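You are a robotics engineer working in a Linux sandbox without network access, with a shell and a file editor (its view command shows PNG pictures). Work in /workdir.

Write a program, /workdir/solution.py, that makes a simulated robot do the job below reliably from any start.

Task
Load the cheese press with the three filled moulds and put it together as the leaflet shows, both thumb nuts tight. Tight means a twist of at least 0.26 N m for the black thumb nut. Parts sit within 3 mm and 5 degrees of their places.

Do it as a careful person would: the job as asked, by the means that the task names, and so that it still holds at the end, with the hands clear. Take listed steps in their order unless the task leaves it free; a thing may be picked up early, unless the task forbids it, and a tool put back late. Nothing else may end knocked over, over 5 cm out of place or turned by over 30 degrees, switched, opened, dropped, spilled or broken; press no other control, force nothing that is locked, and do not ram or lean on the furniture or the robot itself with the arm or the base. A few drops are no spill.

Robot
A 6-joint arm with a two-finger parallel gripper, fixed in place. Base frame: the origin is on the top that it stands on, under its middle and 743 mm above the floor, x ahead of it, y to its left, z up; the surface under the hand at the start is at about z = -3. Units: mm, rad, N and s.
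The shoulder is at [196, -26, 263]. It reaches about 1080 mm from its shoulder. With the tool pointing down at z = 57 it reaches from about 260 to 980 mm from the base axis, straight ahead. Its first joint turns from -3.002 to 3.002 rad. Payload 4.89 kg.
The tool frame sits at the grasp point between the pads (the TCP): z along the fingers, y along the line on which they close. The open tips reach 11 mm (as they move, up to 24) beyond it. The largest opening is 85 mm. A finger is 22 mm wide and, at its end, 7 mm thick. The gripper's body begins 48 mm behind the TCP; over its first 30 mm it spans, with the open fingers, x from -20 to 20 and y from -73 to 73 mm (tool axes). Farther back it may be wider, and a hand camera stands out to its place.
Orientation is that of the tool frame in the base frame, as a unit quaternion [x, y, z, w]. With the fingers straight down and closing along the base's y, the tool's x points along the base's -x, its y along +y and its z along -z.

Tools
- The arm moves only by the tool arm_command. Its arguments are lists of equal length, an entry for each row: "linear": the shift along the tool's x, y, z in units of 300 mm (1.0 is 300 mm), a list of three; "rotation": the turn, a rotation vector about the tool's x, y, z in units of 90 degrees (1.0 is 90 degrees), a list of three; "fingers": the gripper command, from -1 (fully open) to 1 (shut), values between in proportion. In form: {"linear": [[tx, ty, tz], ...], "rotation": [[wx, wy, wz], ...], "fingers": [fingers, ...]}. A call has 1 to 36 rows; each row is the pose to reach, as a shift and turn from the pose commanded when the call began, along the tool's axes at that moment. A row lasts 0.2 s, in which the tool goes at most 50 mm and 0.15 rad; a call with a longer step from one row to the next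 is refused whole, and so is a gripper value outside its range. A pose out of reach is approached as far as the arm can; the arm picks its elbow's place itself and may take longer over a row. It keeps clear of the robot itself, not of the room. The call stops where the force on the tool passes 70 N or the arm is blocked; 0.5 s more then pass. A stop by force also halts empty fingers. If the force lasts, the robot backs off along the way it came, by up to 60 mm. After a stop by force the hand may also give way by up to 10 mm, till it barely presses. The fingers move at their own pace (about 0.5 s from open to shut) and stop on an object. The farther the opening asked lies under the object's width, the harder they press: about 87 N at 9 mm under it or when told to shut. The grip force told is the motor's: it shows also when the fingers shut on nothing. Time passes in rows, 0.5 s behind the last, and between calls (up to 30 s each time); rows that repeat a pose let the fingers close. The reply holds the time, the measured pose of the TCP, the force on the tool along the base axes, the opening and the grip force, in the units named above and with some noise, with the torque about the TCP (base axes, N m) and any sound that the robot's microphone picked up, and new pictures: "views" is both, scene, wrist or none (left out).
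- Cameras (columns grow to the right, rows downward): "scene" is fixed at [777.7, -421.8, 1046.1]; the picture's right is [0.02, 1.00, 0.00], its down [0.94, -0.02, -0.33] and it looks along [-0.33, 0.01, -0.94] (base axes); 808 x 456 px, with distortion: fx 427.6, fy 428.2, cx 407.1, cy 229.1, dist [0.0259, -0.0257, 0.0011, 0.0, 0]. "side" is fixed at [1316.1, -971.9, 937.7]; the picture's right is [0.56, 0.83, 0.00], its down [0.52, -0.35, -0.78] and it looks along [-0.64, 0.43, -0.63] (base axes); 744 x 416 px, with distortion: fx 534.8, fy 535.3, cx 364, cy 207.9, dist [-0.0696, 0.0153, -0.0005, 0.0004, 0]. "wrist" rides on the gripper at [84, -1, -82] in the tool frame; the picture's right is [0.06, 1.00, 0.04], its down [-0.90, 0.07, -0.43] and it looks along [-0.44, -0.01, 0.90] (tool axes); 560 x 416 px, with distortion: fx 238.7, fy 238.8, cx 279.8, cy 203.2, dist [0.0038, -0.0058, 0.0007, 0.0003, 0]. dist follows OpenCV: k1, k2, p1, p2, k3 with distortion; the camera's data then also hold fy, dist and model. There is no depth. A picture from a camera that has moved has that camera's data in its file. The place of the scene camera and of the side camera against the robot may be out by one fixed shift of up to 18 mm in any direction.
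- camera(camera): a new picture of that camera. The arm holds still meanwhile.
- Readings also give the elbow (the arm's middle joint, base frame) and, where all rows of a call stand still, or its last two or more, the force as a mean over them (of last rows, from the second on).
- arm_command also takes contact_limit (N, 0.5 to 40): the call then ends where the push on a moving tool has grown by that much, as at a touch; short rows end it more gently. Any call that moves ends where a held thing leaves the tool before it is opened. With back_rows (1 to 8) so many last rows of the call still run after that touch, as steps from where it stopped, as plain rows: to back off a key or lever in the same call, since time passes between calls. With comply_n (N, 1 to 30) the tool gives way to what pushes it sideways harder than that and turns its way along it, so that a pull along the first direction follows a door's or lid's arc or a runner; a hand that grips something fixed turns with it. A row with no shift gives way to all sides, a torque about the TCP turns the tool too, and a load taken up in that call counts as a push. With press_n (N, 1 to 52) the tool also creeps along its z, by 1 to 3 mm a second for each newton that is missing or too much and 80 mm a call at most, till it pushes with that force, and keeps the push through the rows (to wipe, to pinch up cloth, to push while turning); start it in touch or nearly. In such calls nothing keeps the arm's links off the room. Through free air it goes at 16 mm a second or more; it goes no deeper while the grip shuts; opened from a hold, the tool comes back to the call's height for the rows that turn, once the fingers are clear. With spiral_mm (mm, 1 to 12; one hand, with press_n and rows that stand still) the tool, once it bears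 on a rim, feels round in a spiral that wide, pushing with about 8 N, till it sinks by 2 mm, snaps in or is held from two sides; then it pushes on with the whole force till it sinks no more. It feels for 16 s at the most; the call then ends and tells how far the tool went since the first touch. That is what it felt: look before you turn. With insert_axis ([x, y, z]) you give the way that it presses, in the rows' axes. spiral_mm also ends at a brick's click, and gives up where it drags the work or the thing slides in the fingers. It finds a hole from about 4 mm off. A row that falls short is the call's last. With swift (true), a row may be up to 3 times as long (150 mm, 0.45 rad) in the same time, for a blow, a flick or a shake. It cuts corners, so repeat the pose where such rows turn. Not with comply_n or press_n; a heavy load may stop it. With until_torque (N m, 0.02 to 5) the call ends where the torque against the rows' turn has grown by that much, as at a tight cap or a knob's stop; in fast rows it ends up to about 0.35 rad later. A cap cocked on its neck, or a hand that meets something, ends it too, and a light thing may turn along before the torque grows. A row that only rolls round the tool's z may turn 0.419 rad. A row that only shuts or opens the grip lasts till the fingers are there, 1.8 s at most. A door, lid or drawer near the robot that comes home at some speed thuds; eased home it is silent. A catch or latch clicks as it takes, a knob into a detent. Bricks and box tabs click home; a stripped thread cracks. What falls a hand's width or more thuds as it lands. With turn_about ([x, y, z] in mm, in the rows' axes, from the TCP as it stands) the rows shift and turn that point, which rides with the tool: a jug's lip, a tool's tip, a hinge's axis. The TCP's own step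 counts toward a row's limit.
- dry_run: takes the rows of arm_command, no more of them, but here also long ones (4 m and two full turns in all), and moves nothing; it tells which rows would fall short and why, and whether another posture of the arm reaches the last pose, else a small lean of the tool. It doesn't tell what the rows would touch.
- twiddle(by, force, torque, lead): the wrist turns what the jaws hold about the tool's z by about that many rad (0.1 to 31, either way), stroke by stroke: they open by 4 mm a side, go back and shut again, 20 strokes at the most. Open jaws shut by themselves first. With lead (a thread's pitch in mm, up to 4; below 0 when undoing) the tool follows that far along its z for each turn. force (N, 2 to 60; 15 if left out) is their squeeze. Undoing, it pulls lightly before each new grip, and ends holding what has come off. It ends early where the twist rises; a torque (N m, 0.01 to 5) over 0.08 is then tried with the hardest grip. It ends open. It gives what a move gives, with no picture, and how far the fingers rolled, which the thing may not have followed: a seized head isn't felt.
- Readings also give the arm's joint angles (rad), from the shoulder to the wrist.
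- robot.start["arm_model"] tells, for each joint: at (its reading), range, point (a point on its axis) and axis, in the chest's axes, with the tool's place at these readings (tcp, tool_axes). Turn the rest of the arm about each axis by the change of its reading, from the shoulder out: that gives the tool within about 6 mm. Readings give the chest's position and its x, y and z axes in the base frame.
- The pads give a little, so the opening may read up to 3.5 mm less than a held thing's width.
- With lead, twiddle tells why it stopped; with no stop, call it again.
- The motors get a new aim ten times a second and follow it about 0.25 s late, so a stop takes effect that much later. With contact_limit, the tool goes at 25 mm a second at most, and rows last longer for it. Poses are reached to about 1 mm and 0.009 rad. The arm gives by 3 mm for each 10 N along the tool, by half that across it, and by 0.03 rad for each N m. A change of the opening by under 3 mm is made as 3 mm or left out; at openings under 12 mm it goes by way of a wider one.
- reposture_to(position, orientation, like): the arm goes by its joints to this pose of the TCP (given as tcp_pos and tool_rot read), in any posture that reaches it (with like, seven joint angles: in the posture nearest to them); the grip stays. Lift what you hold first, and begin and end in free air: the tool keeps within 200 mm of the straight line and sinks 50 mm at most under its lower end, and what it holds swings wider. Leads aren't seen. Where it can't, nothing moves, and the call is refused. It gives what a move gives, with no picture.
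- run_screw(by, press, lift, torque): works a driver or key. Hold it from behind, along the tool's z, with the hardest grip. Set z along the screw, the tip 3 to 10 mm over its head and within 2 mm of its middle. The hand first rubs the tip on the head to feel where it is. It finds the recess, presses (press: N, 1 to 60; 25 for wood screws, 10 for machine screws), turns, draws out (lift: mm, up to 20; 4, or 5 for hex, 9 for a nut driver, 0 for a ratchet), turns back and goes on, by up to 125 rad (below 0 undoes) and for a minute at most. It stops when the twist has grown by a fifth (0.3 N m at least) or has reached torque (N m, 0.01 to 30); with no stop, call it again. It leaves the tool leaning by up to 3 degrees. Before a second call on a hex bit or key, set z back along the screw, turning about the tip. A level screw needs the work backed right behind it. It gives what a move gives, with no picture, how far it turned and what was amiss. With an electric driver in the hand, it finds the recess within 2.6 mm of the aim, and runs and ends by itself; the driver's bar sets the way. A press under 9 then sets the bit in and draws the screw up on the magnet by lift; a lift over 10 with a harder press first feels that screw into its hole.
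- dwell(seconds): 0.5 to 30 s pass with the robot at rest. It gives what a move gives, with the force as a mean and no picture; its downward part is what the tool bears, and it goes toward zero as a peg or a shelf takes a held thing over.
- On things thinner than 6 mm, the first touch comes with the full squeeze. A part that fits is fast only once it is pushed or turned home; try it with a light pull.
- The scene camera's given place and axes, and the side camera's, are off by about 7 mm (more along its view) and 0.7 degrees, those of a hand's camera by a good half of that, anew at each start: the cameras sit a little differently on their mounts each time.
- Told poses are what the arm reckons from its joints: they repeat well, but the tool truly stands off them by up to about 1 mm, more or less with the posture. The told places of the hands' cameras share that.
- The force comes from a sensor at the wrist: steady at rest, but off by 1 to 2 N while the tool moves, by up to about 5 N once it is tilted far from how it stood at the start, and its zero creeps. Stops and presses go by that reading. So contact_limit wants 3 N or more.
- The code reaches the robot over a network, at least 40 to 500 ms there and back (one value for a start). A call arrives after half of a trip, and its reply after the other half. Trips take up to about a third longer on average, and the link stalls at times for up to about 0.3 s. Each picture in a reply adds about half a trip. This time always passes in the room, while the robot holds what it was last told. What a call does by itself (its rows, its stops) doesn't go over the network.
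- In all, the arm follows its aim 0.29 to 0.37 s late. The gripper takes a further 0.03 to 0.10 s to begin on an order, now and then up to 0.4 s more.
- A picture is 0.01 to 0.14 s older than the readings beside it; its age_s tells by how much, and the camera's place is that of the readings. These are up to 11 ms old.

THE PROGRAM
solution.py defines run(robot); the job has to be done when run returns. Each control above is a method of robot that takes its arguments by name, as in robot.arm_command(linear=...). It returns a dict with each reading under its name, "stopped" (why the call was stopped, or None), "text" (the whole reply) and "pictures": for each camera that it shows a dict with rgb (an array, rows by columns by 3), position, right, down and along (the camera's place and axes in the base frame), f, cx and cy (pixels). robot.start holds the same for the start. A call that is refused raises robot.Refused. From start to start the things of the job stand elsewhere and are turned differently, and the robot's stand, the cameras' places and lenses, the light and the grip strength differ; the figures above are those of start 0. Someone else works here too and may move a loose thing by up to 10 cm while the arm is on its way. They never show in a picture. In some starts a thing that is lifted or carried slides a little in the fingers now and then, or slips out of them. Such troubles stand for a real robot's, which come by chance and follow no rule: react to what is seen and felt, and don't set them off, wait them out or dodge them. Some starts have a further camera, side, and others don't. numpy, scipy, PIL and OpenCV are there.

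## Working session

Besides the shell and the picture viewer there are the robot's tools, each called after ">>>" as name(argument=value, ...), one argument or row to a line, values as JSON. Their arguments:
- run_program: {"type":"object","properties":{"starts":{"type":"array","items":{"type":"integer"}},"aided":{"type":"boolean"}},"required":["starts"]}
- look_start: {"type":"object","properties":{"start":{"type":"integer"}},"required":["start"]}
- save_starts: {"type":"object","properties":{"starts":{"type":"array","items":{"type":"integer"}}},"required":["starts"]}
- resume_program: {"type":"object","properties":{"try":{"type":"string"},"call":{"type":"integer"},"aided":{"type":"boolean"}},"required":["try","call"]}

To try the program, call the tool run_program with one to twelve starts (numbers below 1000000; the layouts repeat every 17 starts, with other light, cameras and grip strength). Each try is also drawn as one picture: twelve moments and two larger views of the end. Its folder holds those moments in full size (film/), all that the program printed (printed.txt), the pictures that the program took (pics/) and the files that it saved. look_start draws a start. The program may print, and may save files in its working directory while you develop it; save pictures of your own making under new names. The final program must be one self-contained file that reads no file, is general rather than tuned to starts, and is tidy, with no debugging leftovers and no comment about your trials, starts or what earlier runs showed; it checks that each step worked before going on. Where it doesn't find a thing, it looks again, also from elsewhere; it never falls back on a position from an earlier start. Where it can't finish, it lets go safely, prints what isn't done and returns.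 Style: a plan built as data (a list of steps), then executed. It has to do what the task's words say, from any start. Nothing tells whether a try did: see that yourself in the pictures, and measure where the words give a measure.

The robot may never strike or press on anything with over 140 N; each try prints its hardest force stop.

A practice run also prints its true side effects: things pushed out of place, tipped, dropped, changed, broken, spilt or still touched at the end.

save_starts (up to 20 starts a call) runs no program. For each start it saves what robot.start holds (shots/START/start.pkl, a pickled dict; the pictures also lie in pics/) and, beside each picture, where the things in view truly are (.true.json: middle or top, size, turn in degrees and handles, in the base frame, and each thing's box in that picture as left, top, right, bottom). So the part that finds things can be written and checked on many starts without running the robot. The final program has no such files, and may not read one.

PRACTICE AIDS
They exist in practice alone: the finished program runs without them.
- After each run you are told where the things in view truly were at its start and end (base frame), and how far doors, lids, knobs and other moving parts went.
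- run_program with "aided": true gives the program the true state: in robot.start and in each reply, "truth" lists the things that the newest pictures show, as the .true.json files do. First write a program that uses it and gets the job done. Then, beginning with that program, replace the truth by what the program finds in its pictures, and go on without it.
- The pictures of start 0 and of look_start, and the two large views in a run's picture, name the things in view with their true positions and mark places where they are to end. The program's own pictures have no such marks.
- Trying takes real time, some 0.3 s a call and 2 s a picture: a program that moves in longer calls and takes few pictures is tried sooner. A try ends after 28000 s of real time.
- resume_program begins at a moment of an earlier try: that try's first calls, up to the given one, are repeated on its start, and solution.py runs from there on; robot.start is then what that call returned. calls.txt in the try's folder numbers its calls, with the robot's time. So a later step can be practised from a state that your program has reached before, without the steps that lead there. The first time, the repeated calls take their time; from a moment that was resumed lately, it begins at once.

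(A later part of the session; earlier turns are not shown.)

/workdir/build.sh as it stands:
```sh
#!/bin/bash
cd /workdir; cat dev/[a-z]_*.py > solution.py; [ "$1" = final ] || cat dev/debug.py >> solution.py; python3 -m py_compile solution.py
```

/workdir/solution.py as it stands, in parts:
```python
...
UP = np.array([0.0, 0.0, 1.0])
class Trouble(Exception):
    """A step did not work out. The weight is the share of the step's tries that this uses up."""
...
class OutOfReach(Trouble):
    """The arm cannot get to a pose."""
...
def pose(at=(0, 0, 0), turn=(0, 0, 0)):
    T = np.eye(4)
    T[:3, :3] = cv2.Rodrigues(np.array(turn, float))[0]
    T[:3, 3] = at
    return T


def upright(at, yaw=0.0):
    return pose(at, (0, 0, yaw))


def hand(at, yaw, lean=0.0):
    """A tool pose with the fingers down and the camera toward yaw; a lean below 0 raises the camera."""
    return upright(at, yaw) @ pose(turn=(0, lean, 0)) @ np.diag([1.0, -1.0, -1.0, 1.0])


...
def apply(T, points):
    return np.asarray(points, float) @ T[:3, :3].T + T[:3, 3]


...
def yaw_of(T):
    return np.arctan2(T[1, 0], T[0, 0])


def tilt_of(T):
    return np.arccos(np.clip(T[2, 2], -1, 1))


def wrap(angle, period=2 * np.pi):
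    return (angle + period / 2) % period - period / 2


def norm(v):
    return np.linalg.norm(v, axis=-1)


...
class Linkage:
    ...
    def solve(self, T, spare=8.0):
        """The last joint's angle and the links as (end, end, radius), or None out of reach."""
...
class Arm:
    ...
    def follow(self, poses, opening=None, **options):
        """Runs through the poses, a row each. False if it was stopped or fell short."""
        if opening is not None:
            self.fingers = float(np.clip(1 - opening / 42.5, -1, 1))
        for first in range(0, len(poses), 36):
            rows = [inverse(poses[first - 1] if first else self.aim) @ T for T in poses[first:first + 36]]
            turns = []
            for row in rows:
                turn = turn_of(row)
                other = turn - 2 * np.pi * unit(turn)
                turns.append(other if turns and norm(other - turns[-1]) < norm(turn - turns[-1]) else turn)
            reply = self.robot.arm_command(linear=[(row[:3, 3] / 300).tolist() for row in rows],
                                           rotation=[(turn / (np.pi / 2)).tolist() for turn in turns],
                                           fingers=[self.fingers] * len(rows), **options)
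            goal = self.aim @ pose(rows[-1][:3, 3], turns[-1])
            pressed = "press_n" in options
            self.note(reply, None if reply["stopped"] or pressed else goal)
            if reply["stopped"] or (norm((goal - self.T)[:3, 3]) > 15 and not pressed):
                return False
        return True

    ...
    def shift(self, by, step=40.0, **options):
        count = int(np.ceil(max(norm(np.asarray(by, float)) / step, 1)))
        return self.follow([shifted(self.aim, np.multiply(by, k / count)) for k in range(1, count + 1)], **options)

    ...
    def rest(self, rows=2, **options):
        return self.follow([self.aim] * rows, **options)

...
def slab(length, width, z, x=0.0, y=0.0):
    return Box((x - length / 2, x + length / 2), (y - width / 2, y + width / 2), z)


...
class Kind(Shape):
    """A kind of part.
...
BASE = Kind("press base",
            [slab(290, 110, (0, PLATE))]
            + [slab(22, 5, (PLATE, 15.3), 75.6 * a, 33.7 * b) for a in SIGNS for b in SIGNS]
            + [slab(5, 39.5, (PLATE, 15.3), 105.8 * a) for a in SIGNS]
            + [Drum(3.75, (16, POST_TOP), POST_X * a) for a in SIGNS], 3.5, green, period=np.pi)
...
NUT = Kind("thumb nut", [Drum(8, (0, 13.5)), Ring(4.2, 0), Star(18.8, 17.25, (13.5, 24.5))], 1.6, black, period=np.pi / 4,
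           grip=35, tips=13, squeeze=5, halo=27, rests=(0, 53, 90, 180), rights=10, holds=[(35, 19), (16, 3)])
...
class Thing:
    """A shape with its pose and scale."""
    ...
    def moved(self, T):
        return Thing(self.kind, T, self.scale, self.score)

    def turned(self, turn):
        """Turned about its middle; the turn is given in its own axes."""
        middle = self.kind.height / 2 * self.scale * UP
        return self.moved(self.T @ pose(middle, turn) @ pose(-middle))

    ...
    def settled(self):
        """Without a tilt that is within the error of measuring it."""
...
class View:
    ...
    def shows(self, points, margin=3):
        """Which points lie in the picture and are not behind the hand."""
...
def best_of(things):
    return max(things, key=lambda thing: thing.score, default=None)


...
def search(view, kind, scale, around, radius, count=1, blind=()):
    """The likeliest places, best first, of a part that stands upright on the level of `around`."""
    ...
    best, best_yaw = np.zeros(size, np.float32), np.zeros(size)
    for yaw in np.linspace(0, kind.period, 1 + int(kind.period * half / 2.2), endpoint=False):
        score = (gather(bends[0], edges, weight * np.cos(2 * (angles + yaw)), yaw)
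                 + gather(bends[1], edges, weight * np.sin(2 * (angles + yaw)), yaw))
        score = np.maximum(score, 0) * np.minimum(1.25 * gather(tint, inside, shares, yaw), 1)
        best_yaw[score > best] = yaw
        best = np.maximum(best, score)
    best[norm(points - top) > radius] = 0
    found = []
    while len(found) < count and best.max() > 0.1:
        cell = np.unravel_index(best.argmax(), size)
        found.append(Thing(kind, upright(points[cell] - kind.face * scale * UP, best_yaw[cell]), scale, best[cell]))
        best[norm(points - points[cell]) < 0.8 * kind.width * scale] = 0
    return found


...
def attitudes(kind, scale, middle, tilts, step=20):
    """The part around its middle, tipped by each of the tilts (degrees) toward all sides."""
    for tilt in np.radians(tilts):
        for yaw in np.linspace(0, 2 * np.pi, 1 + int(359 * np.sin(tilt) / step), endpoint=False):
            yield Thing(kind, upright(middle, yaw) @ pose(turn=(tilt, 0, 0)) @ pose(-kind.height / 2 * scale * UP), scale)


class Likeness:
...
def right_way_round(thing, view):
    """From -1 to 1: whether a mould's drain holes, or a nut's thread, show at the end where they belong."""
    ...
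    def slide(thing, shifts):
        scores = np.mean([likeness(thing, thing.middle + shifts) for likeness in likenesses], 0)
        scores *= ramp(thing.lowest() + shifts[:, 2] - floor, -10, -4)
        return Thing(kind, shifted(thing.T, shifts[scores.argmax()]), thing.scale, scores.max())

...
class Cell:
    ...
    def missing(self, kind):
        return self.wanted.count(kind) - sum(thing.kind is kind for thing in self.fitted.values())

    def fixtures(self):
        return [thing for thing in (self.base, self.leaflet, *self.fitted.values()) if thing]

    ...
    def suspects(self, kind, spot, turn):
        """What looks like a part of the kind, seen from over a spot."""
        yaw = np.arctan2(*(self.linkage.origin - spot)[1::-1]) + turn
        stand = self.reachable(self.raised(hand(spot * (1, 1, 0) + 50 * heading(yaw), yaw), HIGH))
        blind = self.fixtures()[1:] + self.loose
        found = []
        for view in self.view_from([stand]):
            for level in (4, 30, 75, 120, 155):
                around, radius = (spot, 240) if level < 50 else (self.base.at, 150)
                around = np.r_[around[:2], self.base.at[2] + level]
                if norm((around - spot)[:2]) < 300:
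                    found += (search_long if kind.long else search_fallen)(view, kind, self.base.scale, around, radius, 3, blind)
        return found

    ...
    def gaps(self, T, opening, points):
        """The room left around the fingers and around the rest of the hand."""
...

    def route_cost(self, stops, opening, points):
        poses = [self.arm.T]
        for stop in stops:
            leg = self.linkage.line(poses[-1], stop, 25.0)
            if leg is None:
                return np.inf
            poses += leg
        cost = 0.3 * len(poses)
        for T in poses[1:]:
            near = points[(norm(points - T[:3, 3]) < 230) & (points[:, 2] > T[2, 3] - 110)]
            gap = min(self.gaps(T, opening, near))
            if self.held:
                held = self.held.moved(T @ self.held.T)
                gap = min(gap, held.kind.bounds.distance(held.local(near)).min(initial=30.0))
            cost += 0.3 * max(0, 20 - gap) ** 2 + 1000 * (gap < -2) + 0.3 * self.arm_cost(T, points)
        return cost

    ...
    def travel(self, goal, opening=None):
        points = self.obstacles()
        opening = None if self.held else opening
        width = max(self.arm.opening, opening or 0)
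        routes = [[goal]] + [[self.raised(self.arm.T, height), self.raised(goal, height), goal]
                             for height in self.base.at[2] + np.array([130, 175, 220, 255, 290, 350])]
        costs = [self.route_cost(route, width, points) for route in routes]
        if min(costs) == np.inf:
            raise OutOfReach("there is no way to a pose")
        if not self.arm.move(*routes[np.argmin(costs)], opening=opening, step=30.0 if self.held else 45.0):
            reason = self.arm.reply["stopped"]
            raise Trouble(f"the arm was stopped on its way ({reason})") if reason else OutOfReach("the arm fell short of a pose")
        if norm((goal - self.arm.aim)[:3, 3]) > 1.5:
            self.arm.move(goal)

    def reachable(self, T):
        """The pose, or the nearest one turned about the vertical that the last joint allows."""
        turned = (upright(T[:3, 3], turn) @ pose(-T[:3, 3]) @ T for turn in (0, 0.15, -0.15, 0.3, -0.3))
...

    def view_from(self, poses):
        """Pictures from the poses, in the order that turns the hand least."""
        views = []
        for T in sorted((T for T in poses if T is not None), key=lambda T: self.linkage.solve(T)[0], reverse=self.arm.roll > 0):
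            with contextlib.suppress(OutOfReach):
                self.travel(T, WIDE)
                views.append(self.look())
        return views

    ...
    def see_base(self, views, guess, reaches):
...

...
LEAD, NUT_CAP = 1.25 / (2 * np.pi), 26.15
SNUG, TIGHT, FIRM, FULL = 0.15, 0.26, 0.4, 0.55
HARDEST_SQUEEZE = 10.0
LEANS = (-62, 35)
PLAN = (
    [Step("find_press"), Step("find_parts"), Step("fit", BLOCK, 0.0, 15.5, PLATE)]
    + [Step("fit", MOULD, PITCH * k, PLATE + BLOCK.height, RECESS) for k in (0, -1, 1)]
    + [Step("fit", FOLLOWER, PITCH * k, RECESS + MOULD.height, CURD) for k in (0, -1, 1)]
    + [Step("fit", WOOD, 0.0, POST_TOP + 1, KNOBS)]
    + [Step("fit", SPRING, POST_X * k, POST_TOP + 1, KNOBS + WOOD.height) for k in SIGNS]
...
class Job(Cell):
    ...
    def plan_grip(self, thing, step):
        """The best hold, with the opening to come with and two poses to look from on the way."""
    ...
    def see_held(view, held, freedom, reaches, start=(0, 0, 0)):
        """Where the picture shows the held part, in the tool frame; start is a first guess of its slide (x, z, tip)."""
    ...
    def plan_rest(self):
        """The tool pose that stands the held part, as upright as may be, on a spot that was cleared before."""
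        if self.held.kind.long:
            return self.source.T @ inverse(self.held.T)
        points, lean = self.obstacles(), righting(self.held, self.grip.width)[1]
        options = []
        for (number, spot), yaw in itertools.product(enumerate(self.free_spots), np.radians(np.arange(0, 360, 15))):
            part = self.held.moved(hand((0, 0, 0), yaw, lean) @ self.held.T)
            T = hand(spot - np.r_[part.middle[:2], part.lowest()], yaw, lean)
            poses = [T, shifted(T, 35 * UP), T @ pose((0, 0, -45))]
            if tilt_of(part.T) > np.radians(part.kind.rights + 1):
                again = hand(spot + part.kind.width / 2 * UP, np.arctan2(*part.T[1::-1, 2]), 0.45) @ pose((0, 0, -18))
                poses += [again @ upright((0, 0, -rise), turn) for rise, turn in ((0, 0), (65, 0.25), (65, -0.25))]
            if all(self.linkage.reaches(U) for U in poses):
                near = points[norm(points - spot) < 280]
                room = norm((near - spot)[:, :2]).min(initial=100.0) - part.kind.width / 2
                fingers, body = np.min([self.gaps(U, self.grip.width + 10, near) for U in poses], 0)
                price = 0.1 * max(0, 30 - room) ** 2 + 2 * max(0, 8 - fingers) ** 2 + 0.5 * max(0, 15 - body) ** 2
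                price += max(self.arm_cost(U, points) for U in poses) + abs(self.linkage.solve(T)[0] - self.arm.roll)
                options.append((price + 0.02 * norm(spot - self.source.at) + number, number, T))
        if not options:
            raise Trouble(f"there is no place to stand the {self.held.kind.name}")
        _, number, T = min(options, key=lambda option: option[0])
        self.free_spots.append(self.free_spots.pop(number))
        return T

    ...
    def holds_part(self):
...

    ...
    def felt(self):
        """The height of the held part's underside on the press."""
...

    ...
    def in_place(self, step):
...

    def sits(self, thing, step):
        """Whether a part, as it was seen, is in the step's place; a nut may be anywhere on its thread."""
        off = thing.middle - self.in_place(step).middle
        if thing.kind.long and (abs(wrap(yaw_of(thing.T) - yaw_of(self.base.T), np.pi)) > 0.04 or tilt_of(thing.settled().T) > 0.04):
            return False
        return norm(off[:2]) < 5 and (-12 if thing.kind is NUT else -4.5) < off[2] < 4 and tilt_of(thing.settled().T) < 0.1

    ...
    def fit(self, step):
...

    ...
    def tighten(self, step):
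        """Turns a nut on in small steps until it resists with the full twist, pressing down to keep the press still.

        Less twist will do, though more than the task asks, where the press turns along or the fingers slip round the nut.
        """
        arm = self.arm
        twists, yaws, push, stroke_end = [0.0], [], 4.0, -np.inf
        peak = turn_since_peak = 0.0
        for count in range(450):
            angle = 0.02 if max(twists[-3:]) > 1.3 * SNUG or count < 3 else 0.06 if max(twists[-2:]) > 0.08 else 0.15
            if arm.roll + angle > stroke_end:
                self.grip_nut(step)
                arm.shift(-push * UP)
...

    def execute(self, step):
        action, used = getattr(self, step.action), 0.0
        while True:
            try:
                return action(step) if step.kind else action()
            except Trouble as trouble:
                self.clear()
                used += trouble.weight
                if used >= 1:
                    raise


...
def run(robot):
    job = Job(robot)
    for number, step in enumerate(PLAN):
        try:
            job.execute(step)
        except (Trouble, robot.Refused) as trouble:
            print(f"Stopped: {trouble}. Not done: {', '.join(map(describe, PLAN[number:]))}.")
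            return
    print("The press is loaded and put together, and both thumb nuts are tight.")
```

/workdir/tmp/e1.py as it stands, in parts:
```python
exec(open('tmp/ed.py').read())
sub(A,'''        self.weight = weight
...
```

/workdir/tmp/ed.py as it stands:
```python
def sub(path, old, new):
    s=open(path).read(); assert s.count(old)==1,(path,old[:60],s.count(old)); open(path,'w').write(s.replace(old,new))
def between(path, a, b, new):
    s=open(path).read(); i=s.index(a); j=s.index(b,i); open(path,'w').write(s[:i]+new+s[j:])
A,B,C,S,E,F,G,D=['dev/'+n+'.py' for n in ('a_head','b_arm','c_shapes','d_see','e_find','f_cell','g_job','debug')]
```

View /workdir/tmp/o.png

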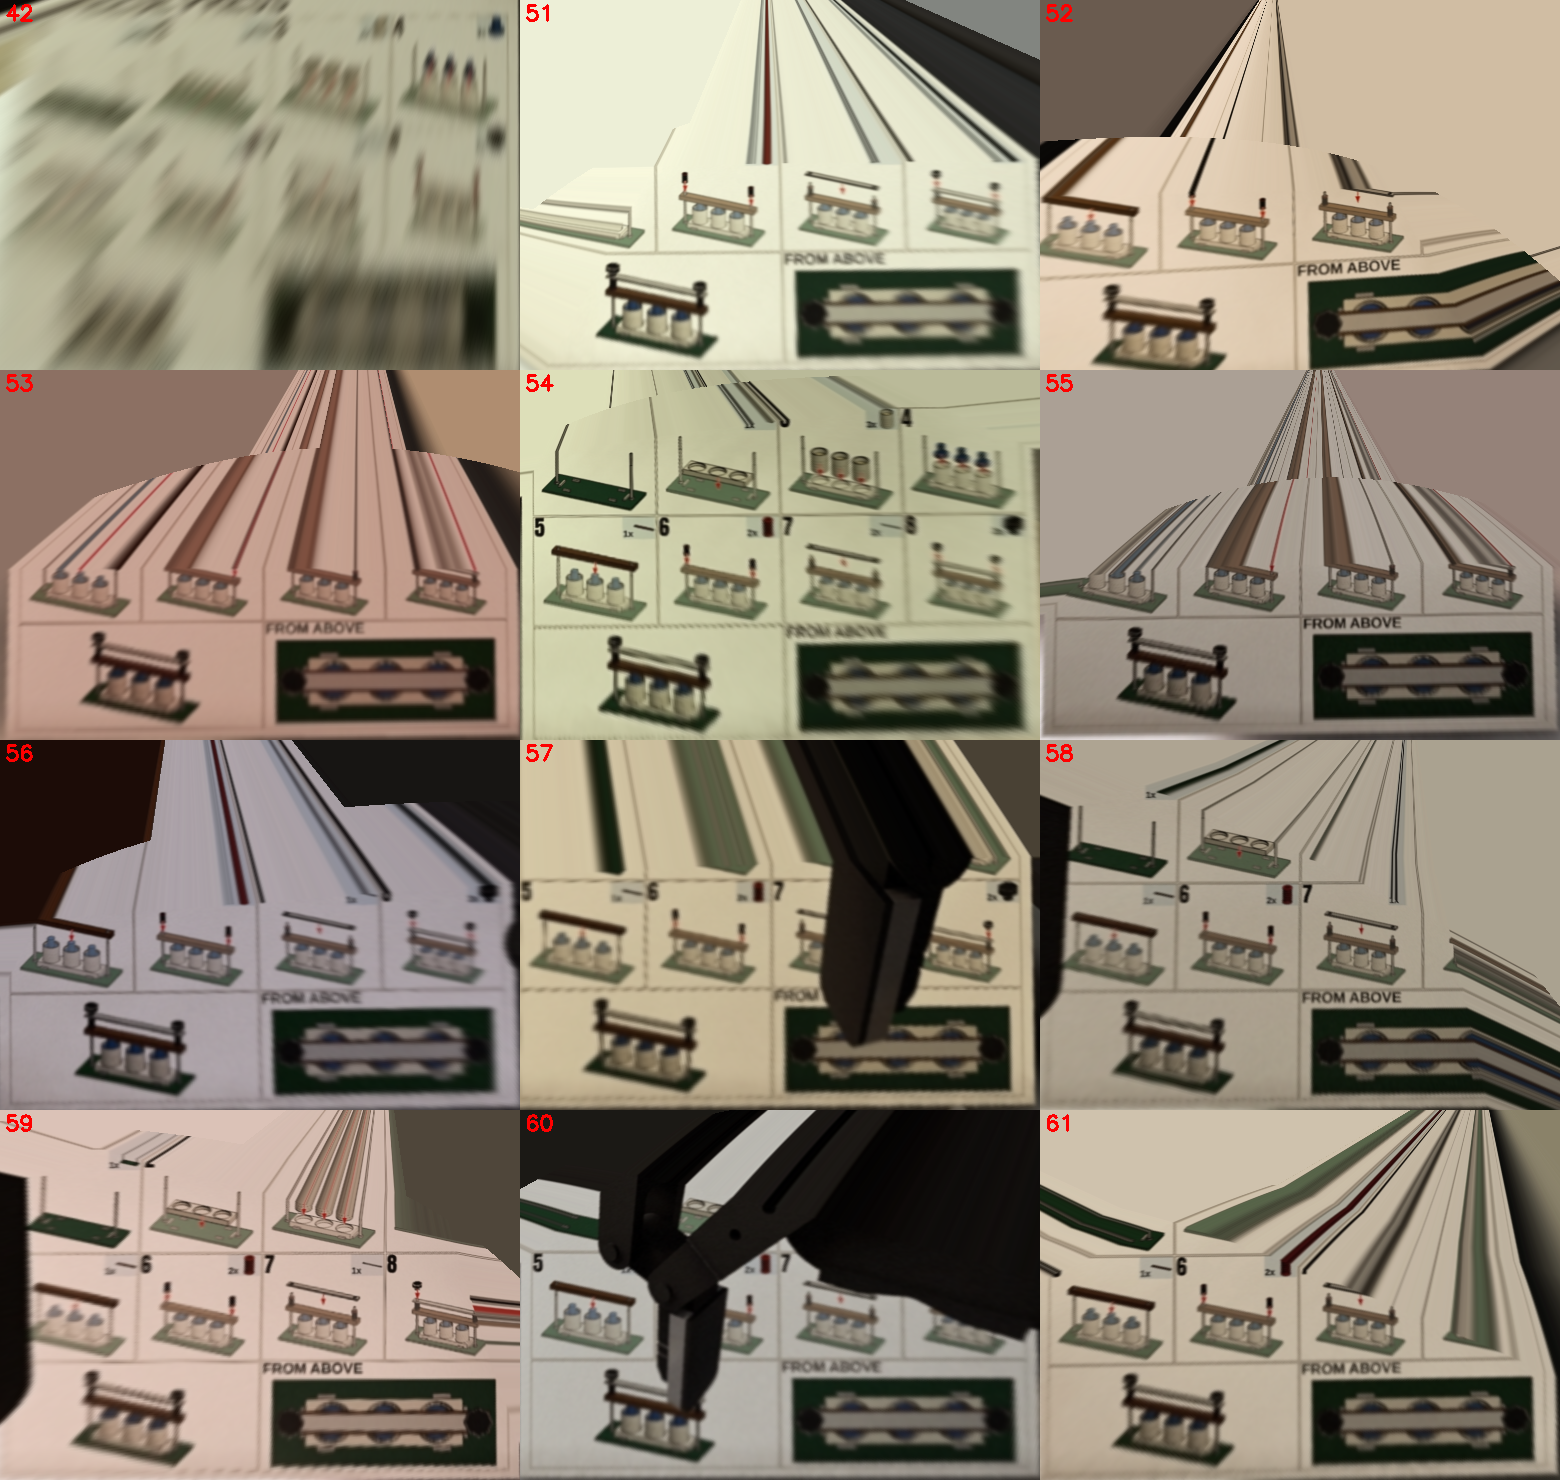

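```bash
cd /workdir && awk 'length>120 {print FILENAME":"FNR":"$0}' dev/[a-z]_*.py | cut -c5-
```

```text
c_shapes.py:223:NUT = Kind("thumb nut", [Drum(8, (0, 13.5)), Ring(4.2, 0), Star(18.8, 17.25, (13.5, 24.5))], 1.6, black, period=np.pi / 4,
c_shapes.py:259:        return self.moved(pose(apply(self.T, top), Rotation.from_euler("ZYX", (yaw, pitch, roll)).as_rotvec()) @ pose(-top))
e_find.py:91:            yield Thing(kind, upright(middle, yaw) @ pose(turn=(tilt, 0, 0)) @ pose(-kind.height / 2 * scale * UP), scale)
e_find.py:148:        on_edge = Kind(kind.name, [slab(kind.length, kind.height, (0, kind.width))], kind.spacing, kind.colour, period=np.pi)
e_find.py:150:        found += [Thing(kind, thing.T @ roll, scale, 0.75 * thing.score) for thing in search(view, on_edge, scale, *where)]
e_find.py:183:    found = [slide(thing, wide) for thing in attitudes(kind, guess.scale, guess.middle, range(0, max(kind.rests) + 1, 30))]
e_find.py:187:            thing = best_of(slide(thing.turned((x, y, 0)), fine) for x, y in itertools.product((-step, 0, step), repeat=2))
e_find.py:195:        fit.score = (fit.score + slide(fit, fine).score) / 2 + 0.15 * np.mean([right_way_round(fit, view) for view in views])
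e_find.py:214:    moves = [(rise * UP, pitch) for rise in (0, -10, 10) for pitch in (0, -0.1, 0.1)] + [(15 * sign * across, 0) for sign in SIGNS]
f_cell.py:65:        hidden = np.any([thing.hides(view.T[:3, 3], flat) for thing in self.fixtures() + [self.arm]], 0) | ~view.shows(flat)
f_cell.py:92:            for guess in search(view, kind, self.base.scale, middle, radius, self.missing(kind) + 1, self.fixtures()[1:] + odd):
f_cell.py:128:                    found += (search_long if kind.long else search_fallen)(view, kind, self.base.scale, around, radius, 3, blind)
f_cell.py:136:        stands = [(start, 1.5), (start, -1.5)] + [(spot, 0) for spot in sorted(spots, key=lambda spot: norm(spot - start))]
f_cell.py:217:            raise Trouble(f"the arm was stopped on its way ({reason})") if reason else OutOfReach("the arm fell short of a pose")
f_cell.py:229:        for T in sorted((T for T in poses if T is not None), key=lambda T: self.linkage.solve(T)[0], reverse=self.arm.roll > 0):
f_cell.py:239:            options = (self.raised(hand(at + (20 + height / 7) * heading(yaw) + height * UP, yaw), 0) for height in range(70, 320, 30))
f_cell.py:253:        return self.view_from([self.reachable(self.base.T @ hand(stand[:3], *np.radians(stand[3:]))) for stand in stands])
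f_cell.py:298:        views = self.view_press([(70, 0, 235, 0, -18), (0, 30, 235, 90, 12), (-70, 0, 235, 180, -18), (0, -30, 235, 270, 12)])
f_cell.py:302:        views += self.view_press([(55, 0, 185, 0, -12), (0, -10, 95, 90, 0), (-55, 0, 185, 180, -12), (0, 10, 95, 270, 0)])
f_cell.py:314:        self.travel(min(stands, key=lambda T: abs(self.linkage.solve(T)[0] - self.arm.roll) - self.gaps(T, 14, points)[1]), 14)
f_cell.py:342:        guesses = [self.base] + [thing for view in views for thing in search(view, BASE, self.base.scale, self.base.at, 150)]
g_job.py:4:# x: the place along the base; entry, seat: the heights of a part's underside where it meets its guide and where it rests.
g_job.py:36:    return (A[:3, 1] @ B[:3, 1]) ** 2 * (1 + np.exp(-(norm((A - B)[:3, 2]) / 0.4) ** 2 - (norm((A - B)[:3, 3]) / 8) ** 2))
g_job.py:119:            price += abs(self.linkage.solve(T)[0] - self.arm.roll) + max(self.arm_cost(U, points) for U in (T, close, far))
g_job.py:139:        others = [other for other in self.loose + self.fixtures() if norm(other.at - thing.at) > 12 or other.kind is not thing.kind]
g_job.py:179:                thing = min(thing, thing.turned((np.pi, 0, 0)), key=lambda either_end: self.plan_grip(either_end, step).price)
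g_job.py:262:            return held.moved(pose(pads + x[:3] + (start[0], 0, start[1]), x[3:] + (0, start[2], 0)) @ pose(-pads) @ held.T)
g_job.py:279:        seen = max((self.see_held(view, self.held_seen, 1, (6, 4, 3, 2, 2), start) for start in starts), key=lambda thing: thing.score)
g_job.py:398:        if step.kind is not NUT and self.holds_part() and step.seat + 1.2 < self.felt() < max(step.entry - 6, step.seat + 7):
g_job.py:422:                if not arm.shift((over - arm.aim)[2, 3] * UP, step=3.0, contact_limit=12 + np.clip(arm.force[2], 0, 15)):
g_job.py:436:        if thing.kind.long and (abs(wrap(yaw_of(thing.T) - yaw_of(self.base.T), np.pi)) > 0.04 or tilt_of(thing.settled().T) > 0.04):
g_job.py:438:        return norm(off[:2]) < 5 and (-12 if thing.kind is NUT else -4.5) < off[2] < 4 and tilt_of(thing.settled().T) < 0.1
g_job.py:495:        arm.follow([upright(axis - (0.8 + LEAD * turn) * UP, -turn) @ pose(-axis) @ arm.aim for turn in turns], until_torque=0.3)
g_job.py:590:        Less twist will do, though more than the task asks, where the press turns along or the fingers slip round the nut.
```

```bash
cd /workdir && cp -r dev tmp/dev_before_tidy && python3 - <<'E'
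exec(open('tmp/ed.py').read())
sub(C,'''1.6, black, period=np.pi / 4,
           grip=35, tips=13, squeeze=5, halo=27, rests=(0, 53, 90, 180), rights=10, holds=[(35, 19), (16, 3)])''','''1.6, black,
           period=np.pi / 4, grip=35, tips=13, squeeze=5, halo=27,
           rests=(0, 53, 90, 180), rights=10, holds=[(35, 19), (16, 3)])''')
sub(C,'''        return self.moved(pose(apply(self.T, top), Rotation.from_euler("ZYX", (yaw, pitch, roll)).as_rotvec()) @ pose(-top))''',
'''        turn = Rotation.from_euler("ZYX", (yaw, pitch, roll)).as_rotvec()
        return self.moved(pose(apply(self.T, top), turn) @ pose(-top))''')
sub(E,'''            yield Thing(kind, upright(middle, yaw) @ pose(turn=(tilt, 0, 0)) @ pose(-kind.height / 2 * scale * UP), scale)''',
'''            T = upright(middle, yaw) @ pose(turn=(tilt, 0, 0)) @ pose(-kind.height / 2 * scale * UP)
            yield Thing(kind, T, scale)''')
sub(E,'''        on_edge = Kind(kind.name, [slab(kind.length, kind.height, (0, kind.width))], kind.spacing, kind.colour, period=np.pi)''',
'''        solid = slab(kind.length, kind.height, (0, kind.width))
        on_edge = Kind(kind.name, [solid], kind.spacing, kind.colour, period=np.pi)''')
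sub(E,'''0.75 * thing.score) for thing in search''','''0.75 * thing.score)
                  for thing in search''')
sub(E,'''    found = [slide(thing, wide) for thing in attitudes(kind, guess.scale, guess.middle, range(0, max(kind.rests) + 1, 30))]''',
'''    tilts = range(0, max(kind.rests) + 1, 30)
    found = [slide(thing, wide) for thing in attitudes(kind, guess.scale, guess.middle, tilts)]''')
sub(E,'''fine) for x, y in itertools.product((-step''','''fine)
                            for x, y in itertools.product((-step''')
sub(E,'''        fit.score = (fit.score + slide(fit, fine).score) / 2 + 0.15 * np.mean([right_way_round(fit, view) for view in views])''',
'''        fit.score = (fit.score + slide(fit, fine).score) / 2
        fit.score += 0.15 * np.mean([right_way_round(fit, view) for view in views])''')
sub(E,'''for pitch in (0, -0.1, 0.1)] + [(15 * sign''','''for pitch in (0, -0.1, 0.1)]
    moves += [(15 * sign''')
sub(F,'''self.fixtures() + [self.arm]], 0) | ~view.shows(flat)''','''self.fixtures() + [self.arm]], 0)
        hidden |= ~view.shows(flat)''')
sub(F,'''            found = []
            for guess in search(view, kind, self.base.scale, middle, radius, self.missing(kind) + 1, self.fixtures()[1:] + odd):''',
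'''            blind, found = self.fixtures()[1:] + odd, []
            for guess in search(view, kind, self.base.scale, middle, radius, self.missing(kind) + 1, blind):''')
sub(F,'''        blind = self.fixtures()[1:] + self.loose
        found = []
''','''        blind, found = self.fixtures()[1:] + self.loose, []
        finder = search_long if kind.long else search_fallen
''')
sub(F,"found += (search_long if kind.long else search_fallen)(view","found += finder(view")
sub(F,'''        stands = [(start, 1.5), (start, -1.5)] + [(spot, 0) for spot in sorted(spots, key=lambda spot: norm(spot - start))]''',
'''        spots.sort(key=lambda spot: norm(spot - start))
        stands = [(start, 1.5), (start, -1.5)] + [(spot, 0) for spot in spots]''')
sub(F,'''            reason = self.arm.reply["stopped"]
            raise Trouble(f"the arm was stopped on its way ({reason})") if reason else OutOfReach("the arm fell short of a pose")''',
'''            if self.arm.reply["stopped"]:
                raise Trouble(f"the arm was stopped on its way ({self.arm.reply['stopped']})")
            raise OutOfReach("the arm fell short of a pose")''')
sub(F,'''        views = []
        for T in sorted((T for T in poses if T is not None), key=lambda T''','''        poses, views = [T for T in poses if T is not None], []
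        for T in sorted(poses, key=lambda T''')
sub(F,'''+ height * UP, yaw), 0) for height in range(70, 320, 30))''','''+ height * UP, yaw), 0)
                       for height in range(70, 320, 30))''')
sub(F,'''        return self.view_from([self.reachable(self.base.T @ hand(stand[:3], *np.radians(stand[3:]))) for stand in stands])''',
'''        poses = [self.base.T @ hand(stand[:3], *np.radians(stand[3:])) for stand in stands]
        return self.view_from(map(self.reachable, poses))''')
sub(F,'''(0, 30, 235, 90, 12), (-70''','''(0, 30, 235, 90, 12),
                                 (-70''')
sub(F,'''(0, -10, 95, 90, 0), (-55''','''(0, -10, 95, 90, 0),
                                  (-55''')
sub(F,'''        self.travel(min(stands, key=lambda T: abs(self.linkage.solve(T)[0] - self.arm.roll) - self.gaps(T, 14, points)[1]), 14)''',
'''        stand = min(stands, key=lambda T: self.roll_to(T) - self.gaps(T, 14, points)[1])
        self.travel(stand, 14)''')
sub(F,'''    def route_cost(self''','''    def roll_to(self, T):
        """How far the last joint has to turn to get to a pose."""
        return abs(self.linkage.solve(T)[0] - self.arm.roll)

    def route_cost(self''')
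sub(F,'''        guesses = [self.base] + [thing for view in views for thing in search(view, BASE, self.base.scale, self.base.at, 150)]
        seen = best_of(self.see_base(views, guess, (8, 6, 4, 3, 2, 2)) for guess in guesses if views)''',
'''        guesses = [thing for view in views for thing in search(view, BASE, self.base.scale, self.base.at, 150)]
        seen = best_of(self.see_base(views, guess, (8, 6, 4, 3, 2, 2)) for guess in [self.base] + guesses if views)''')
sub(G,'''# x: the place along the base; entry, seat: the heights of a part's underside where it meets its guide and where it rests.''',
'''# x: the place along the base; entry, seat: the heights of a part's underside where it meets its guide and at rest.''')
sub(G,'''    return (A[:3, 1] @ B[:3, 1]) ** 2 * (1 + np.exp(-(norm((A - B)[:3, 2]) / 0.4) ** 2 - (norm((A - B)[:3, 3]) / 8) ** 2))''',
'''    lean, way = norm((A - B)[:3, 2:].T)
    return (A[:3, 1] @ B[:3, 1]) ** 2 * (1 + np.exp(-(lean / 0.4) ** 2 - (way / 8) ** 2))''')
sub(G,"price += abs(self.linkage.solve(T)[0] - self.arm.roll) + max(","price += self.roll_to(T) + max(")
sub(G,"for U in poses) + abs(self.linkage.solve(T)[0] - self.arm.roll)","for U in poses) + self.roll_to(T)")
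sub(G,'''self.loose + self.fixtures() if norm(other.at - thing.at) > 12''','''self.loose + self.fixtures()
                  if norm(other.at - thing.at) > 12''')
sub(G,'''                thing = min(thing, thing.turned((np.pi, 0, 0)), key=lambda either_end: self.plan_grip(either_end, step).price)''',
'''                either_end_up = (thing, thing.turned((np.pi, 0, 0)))
                thing = min(either_end_up, key=lambda spring: self.plan_grip(spring, step).price)''')
sub(G,'''            return held.moved(pose(pads + x[:3] + (start[0], 0, start[1]), x[3:] + (0, start[2], 0)) @ pose(-pads) @ held.T)''',
'''            slide = pose(pads + x[:3] + (start[0], 0, start[1]), x[3:] + (0, start[2], 0)) @ pose(-pads)
            return held.moved(slide @ held.T)''')
sub(G,'''max((self.see_held(view, self.held_seen, 1, (6, 4, 3, 2, 2), start) for start in starts), key=lambda thing: thing.score)''',
'''best_of(self.see_held(view, self.held_seen, 1, (6, 4, 3, 2, 2), start) for start in starts)''')
sub(G,'''        if step.kind is not NUT and self.holds_part() and step.seat + 1.2 < self.felt() < max(step.entry - 6, step.seat + 7):''',
'''        part_way_in = step.seat + 1.2 < self.felt() < max(step.entry - 6, step.seat + 7)
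        if part_way_in and step.kind is not NUT and self.holds_part():''')
sub(G,'''                if not arm.shift((over - arm.aim)[2, 3] * UP, step=3.0, contact_limit=12 + np.clip(arm.force[2], 0, 15)):''',
'''                limit = 12 + np.clip(arm.force[2], 0, 15)
                if not arm.shift((over - arm.aim)[2, 3] * UP, step=3.0, contact_limit=limit):''')
sub(G,'''        off = thing.middle - self.in_place(step).middle
        if thing.kind.long and (abs(wrap(yaw_of(thing.T) - yaw_of(self.base.T), np.pi)) > 0.04 or tilt_of(thing.settled().T) > 0.04):
            return False
        return norm(off[:2]) < 5 and (-12 if thing.kind is NUT else -4.5) < off[2] < 4 and tilt_of(thing.settled().T) < 0.1''',
'''        off, tilt = thing.middle - self.in_place(step).middle, tilt_of(thing.settled().T)
        if thing.kind.long and max(abs(wrap(yaw_of(thing.T) - yaw_of(self.base.T), np.pi)), tilt) > 0.04:
            return False
        return norm(off[:2]) < 5 and (-12 if thing.kind is NUT else -4.5) < off[2] < 4 and tilt < 0.1''')
sub(G,'''        arm.follow([upright(axis - (0.8 + LEAD * turn) * UP, -turn) @ pose(-axis) @ arm.aim for turn in turns], until_torque=0.3)''',
'''        helix = [upright(axis - (0.8 + LEAD * turn) * UP, -turn) @ pose(-axis) @ arm.aim for turn in turns]
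        arm.follow(helix, until_torque=0.3)''')
sub(G,'''        """Turns a nut on in small steps until it resists with the full twist, pressing down to keep the press still.

        Less twist will do, though more than the task asks, where the press turns along or the fingers slip round the nut.
''','''        """Turns a nut on in small steps until it resists with the full twist, pressing down to keep the press still.

        Where the press turns along or the fingers slip round the nut, less will do as long as it is over TIGHT.
''')
sub(G,'''SNUG, TIGHT, FIRM, FULL = 0.15, 0.26, 0.4, 0.55
''','''SNUG, TIGHT, FIRM, FULL = 0.15, 0.26, 0.4, 0.55  # twists in N m; TIGHT is the least that the task allows
''')
sub(B,'''            reply = self.robot.arm_command(linear=[(row[:3, 3] / 300).tolist() for row in rows],
                                           rotation=[(turn / (np.pi / 2)).tolist() for turn in turns],
                                           fingers=[self.fingers] * len(rows), **options)
''','''            try:
                reply = self.robot.arm_command(linear=[(row[:3, 3] / 300).tolist() for row in rows],
                                               rotation=[(turn / (np.pi / 2)).tolist() for turn in turns],
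                                               fingers=[self.fingers] * len(rows), **options)
            except self.robot.Refused as refusal:
                raise Trouble(f"a move was refused ({refusal})") from refusal
''')
sub(G,"        except (Trouble, robot.Refused) as trouble:","        except Trouble as trouble:")
sub(G,'''    def execute(self, step):
''','''    # Any step

    def execute(self, step):
        """Does a step; after trouble it frees the hand and tries again, until the step's tries are used up."""
''')
sub(G,'''            print(f"Stopped: {trouble}. Not done: {', '.join(map(describe, PLAN[number:]))}.")''','''            print(f"Stopped: {trouble}. Not done: {', '.join(dict.fromkeys(map(describe, PLAN[number:])))}.")''')
E
awk 'length>120 {print FILENAME":"FNR":"$0}' dev/[a-z]_*.py; ./build.sh final && python3 tmp/t_spring.py | tail -5 && python3 - <<'E'
import ast,builtins,symtable
s=open('/workdir/solution.py').read()
g={}; exec(s,g)
def walk(t):
    for sym in t.get_symbols():
        if sym.is_global() and sym.is_referenced() and sym.get_name() not in g and not hasattr(builtins,sym.get_name()): print('undefined',t.get_name(),sym.get_name())
    for c in t.get_children(): walk(c)
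walk(symtable.symtable(s,'s','exec')); print('ok')
E
```

```text
3 179.5 lean 0 [ 429.2 -178.7   22.6] tip [ 429.2 -178.7   -0.4] w 30 42.0 0.5
3 179.5 lean 0 [ 429.2 -178.7   22.6] tip [ 429.2 -178.7   -0.4] w 30 42.0 0.5
4 [ 535.2 -184.1    4.5] 2.0 0.7239556337859334 10.845207929611206
4 [ 535.5 -184.1    4.2] 1.0 0.7508945460557666 10.532995462417603
4 [ 535.5 -177.8   17.5] 43.0 0.4786734828878857 10.453440189361572
undefined top a
undefined top b
undefined top k
ok
```

```bash
cd /workdir && tail -5 runs/023_start51/calls.txt | cut -c1-300; df -h . | tail -1; du -sh runs; ./build.sh; tail -3 solution.py
```

```text
692 1045.1 s arm_command
693 1046.1 s arm_command
694 1047.9 s arm_command
695 1049.2 s arm_command
696 1053.8 s arm_command
/dev/vda        252G   16G   66G  20% /
14G	runs
    except Exception: _p(_tb.format_exc()); print(_tb.format_exc()[-400:])
    finally:
        _p('real',round(_tm.time()-t0),'cpu',round(_tm.process_time())); _pk.dump(_LOG,open('log.pkl','wb'))
```

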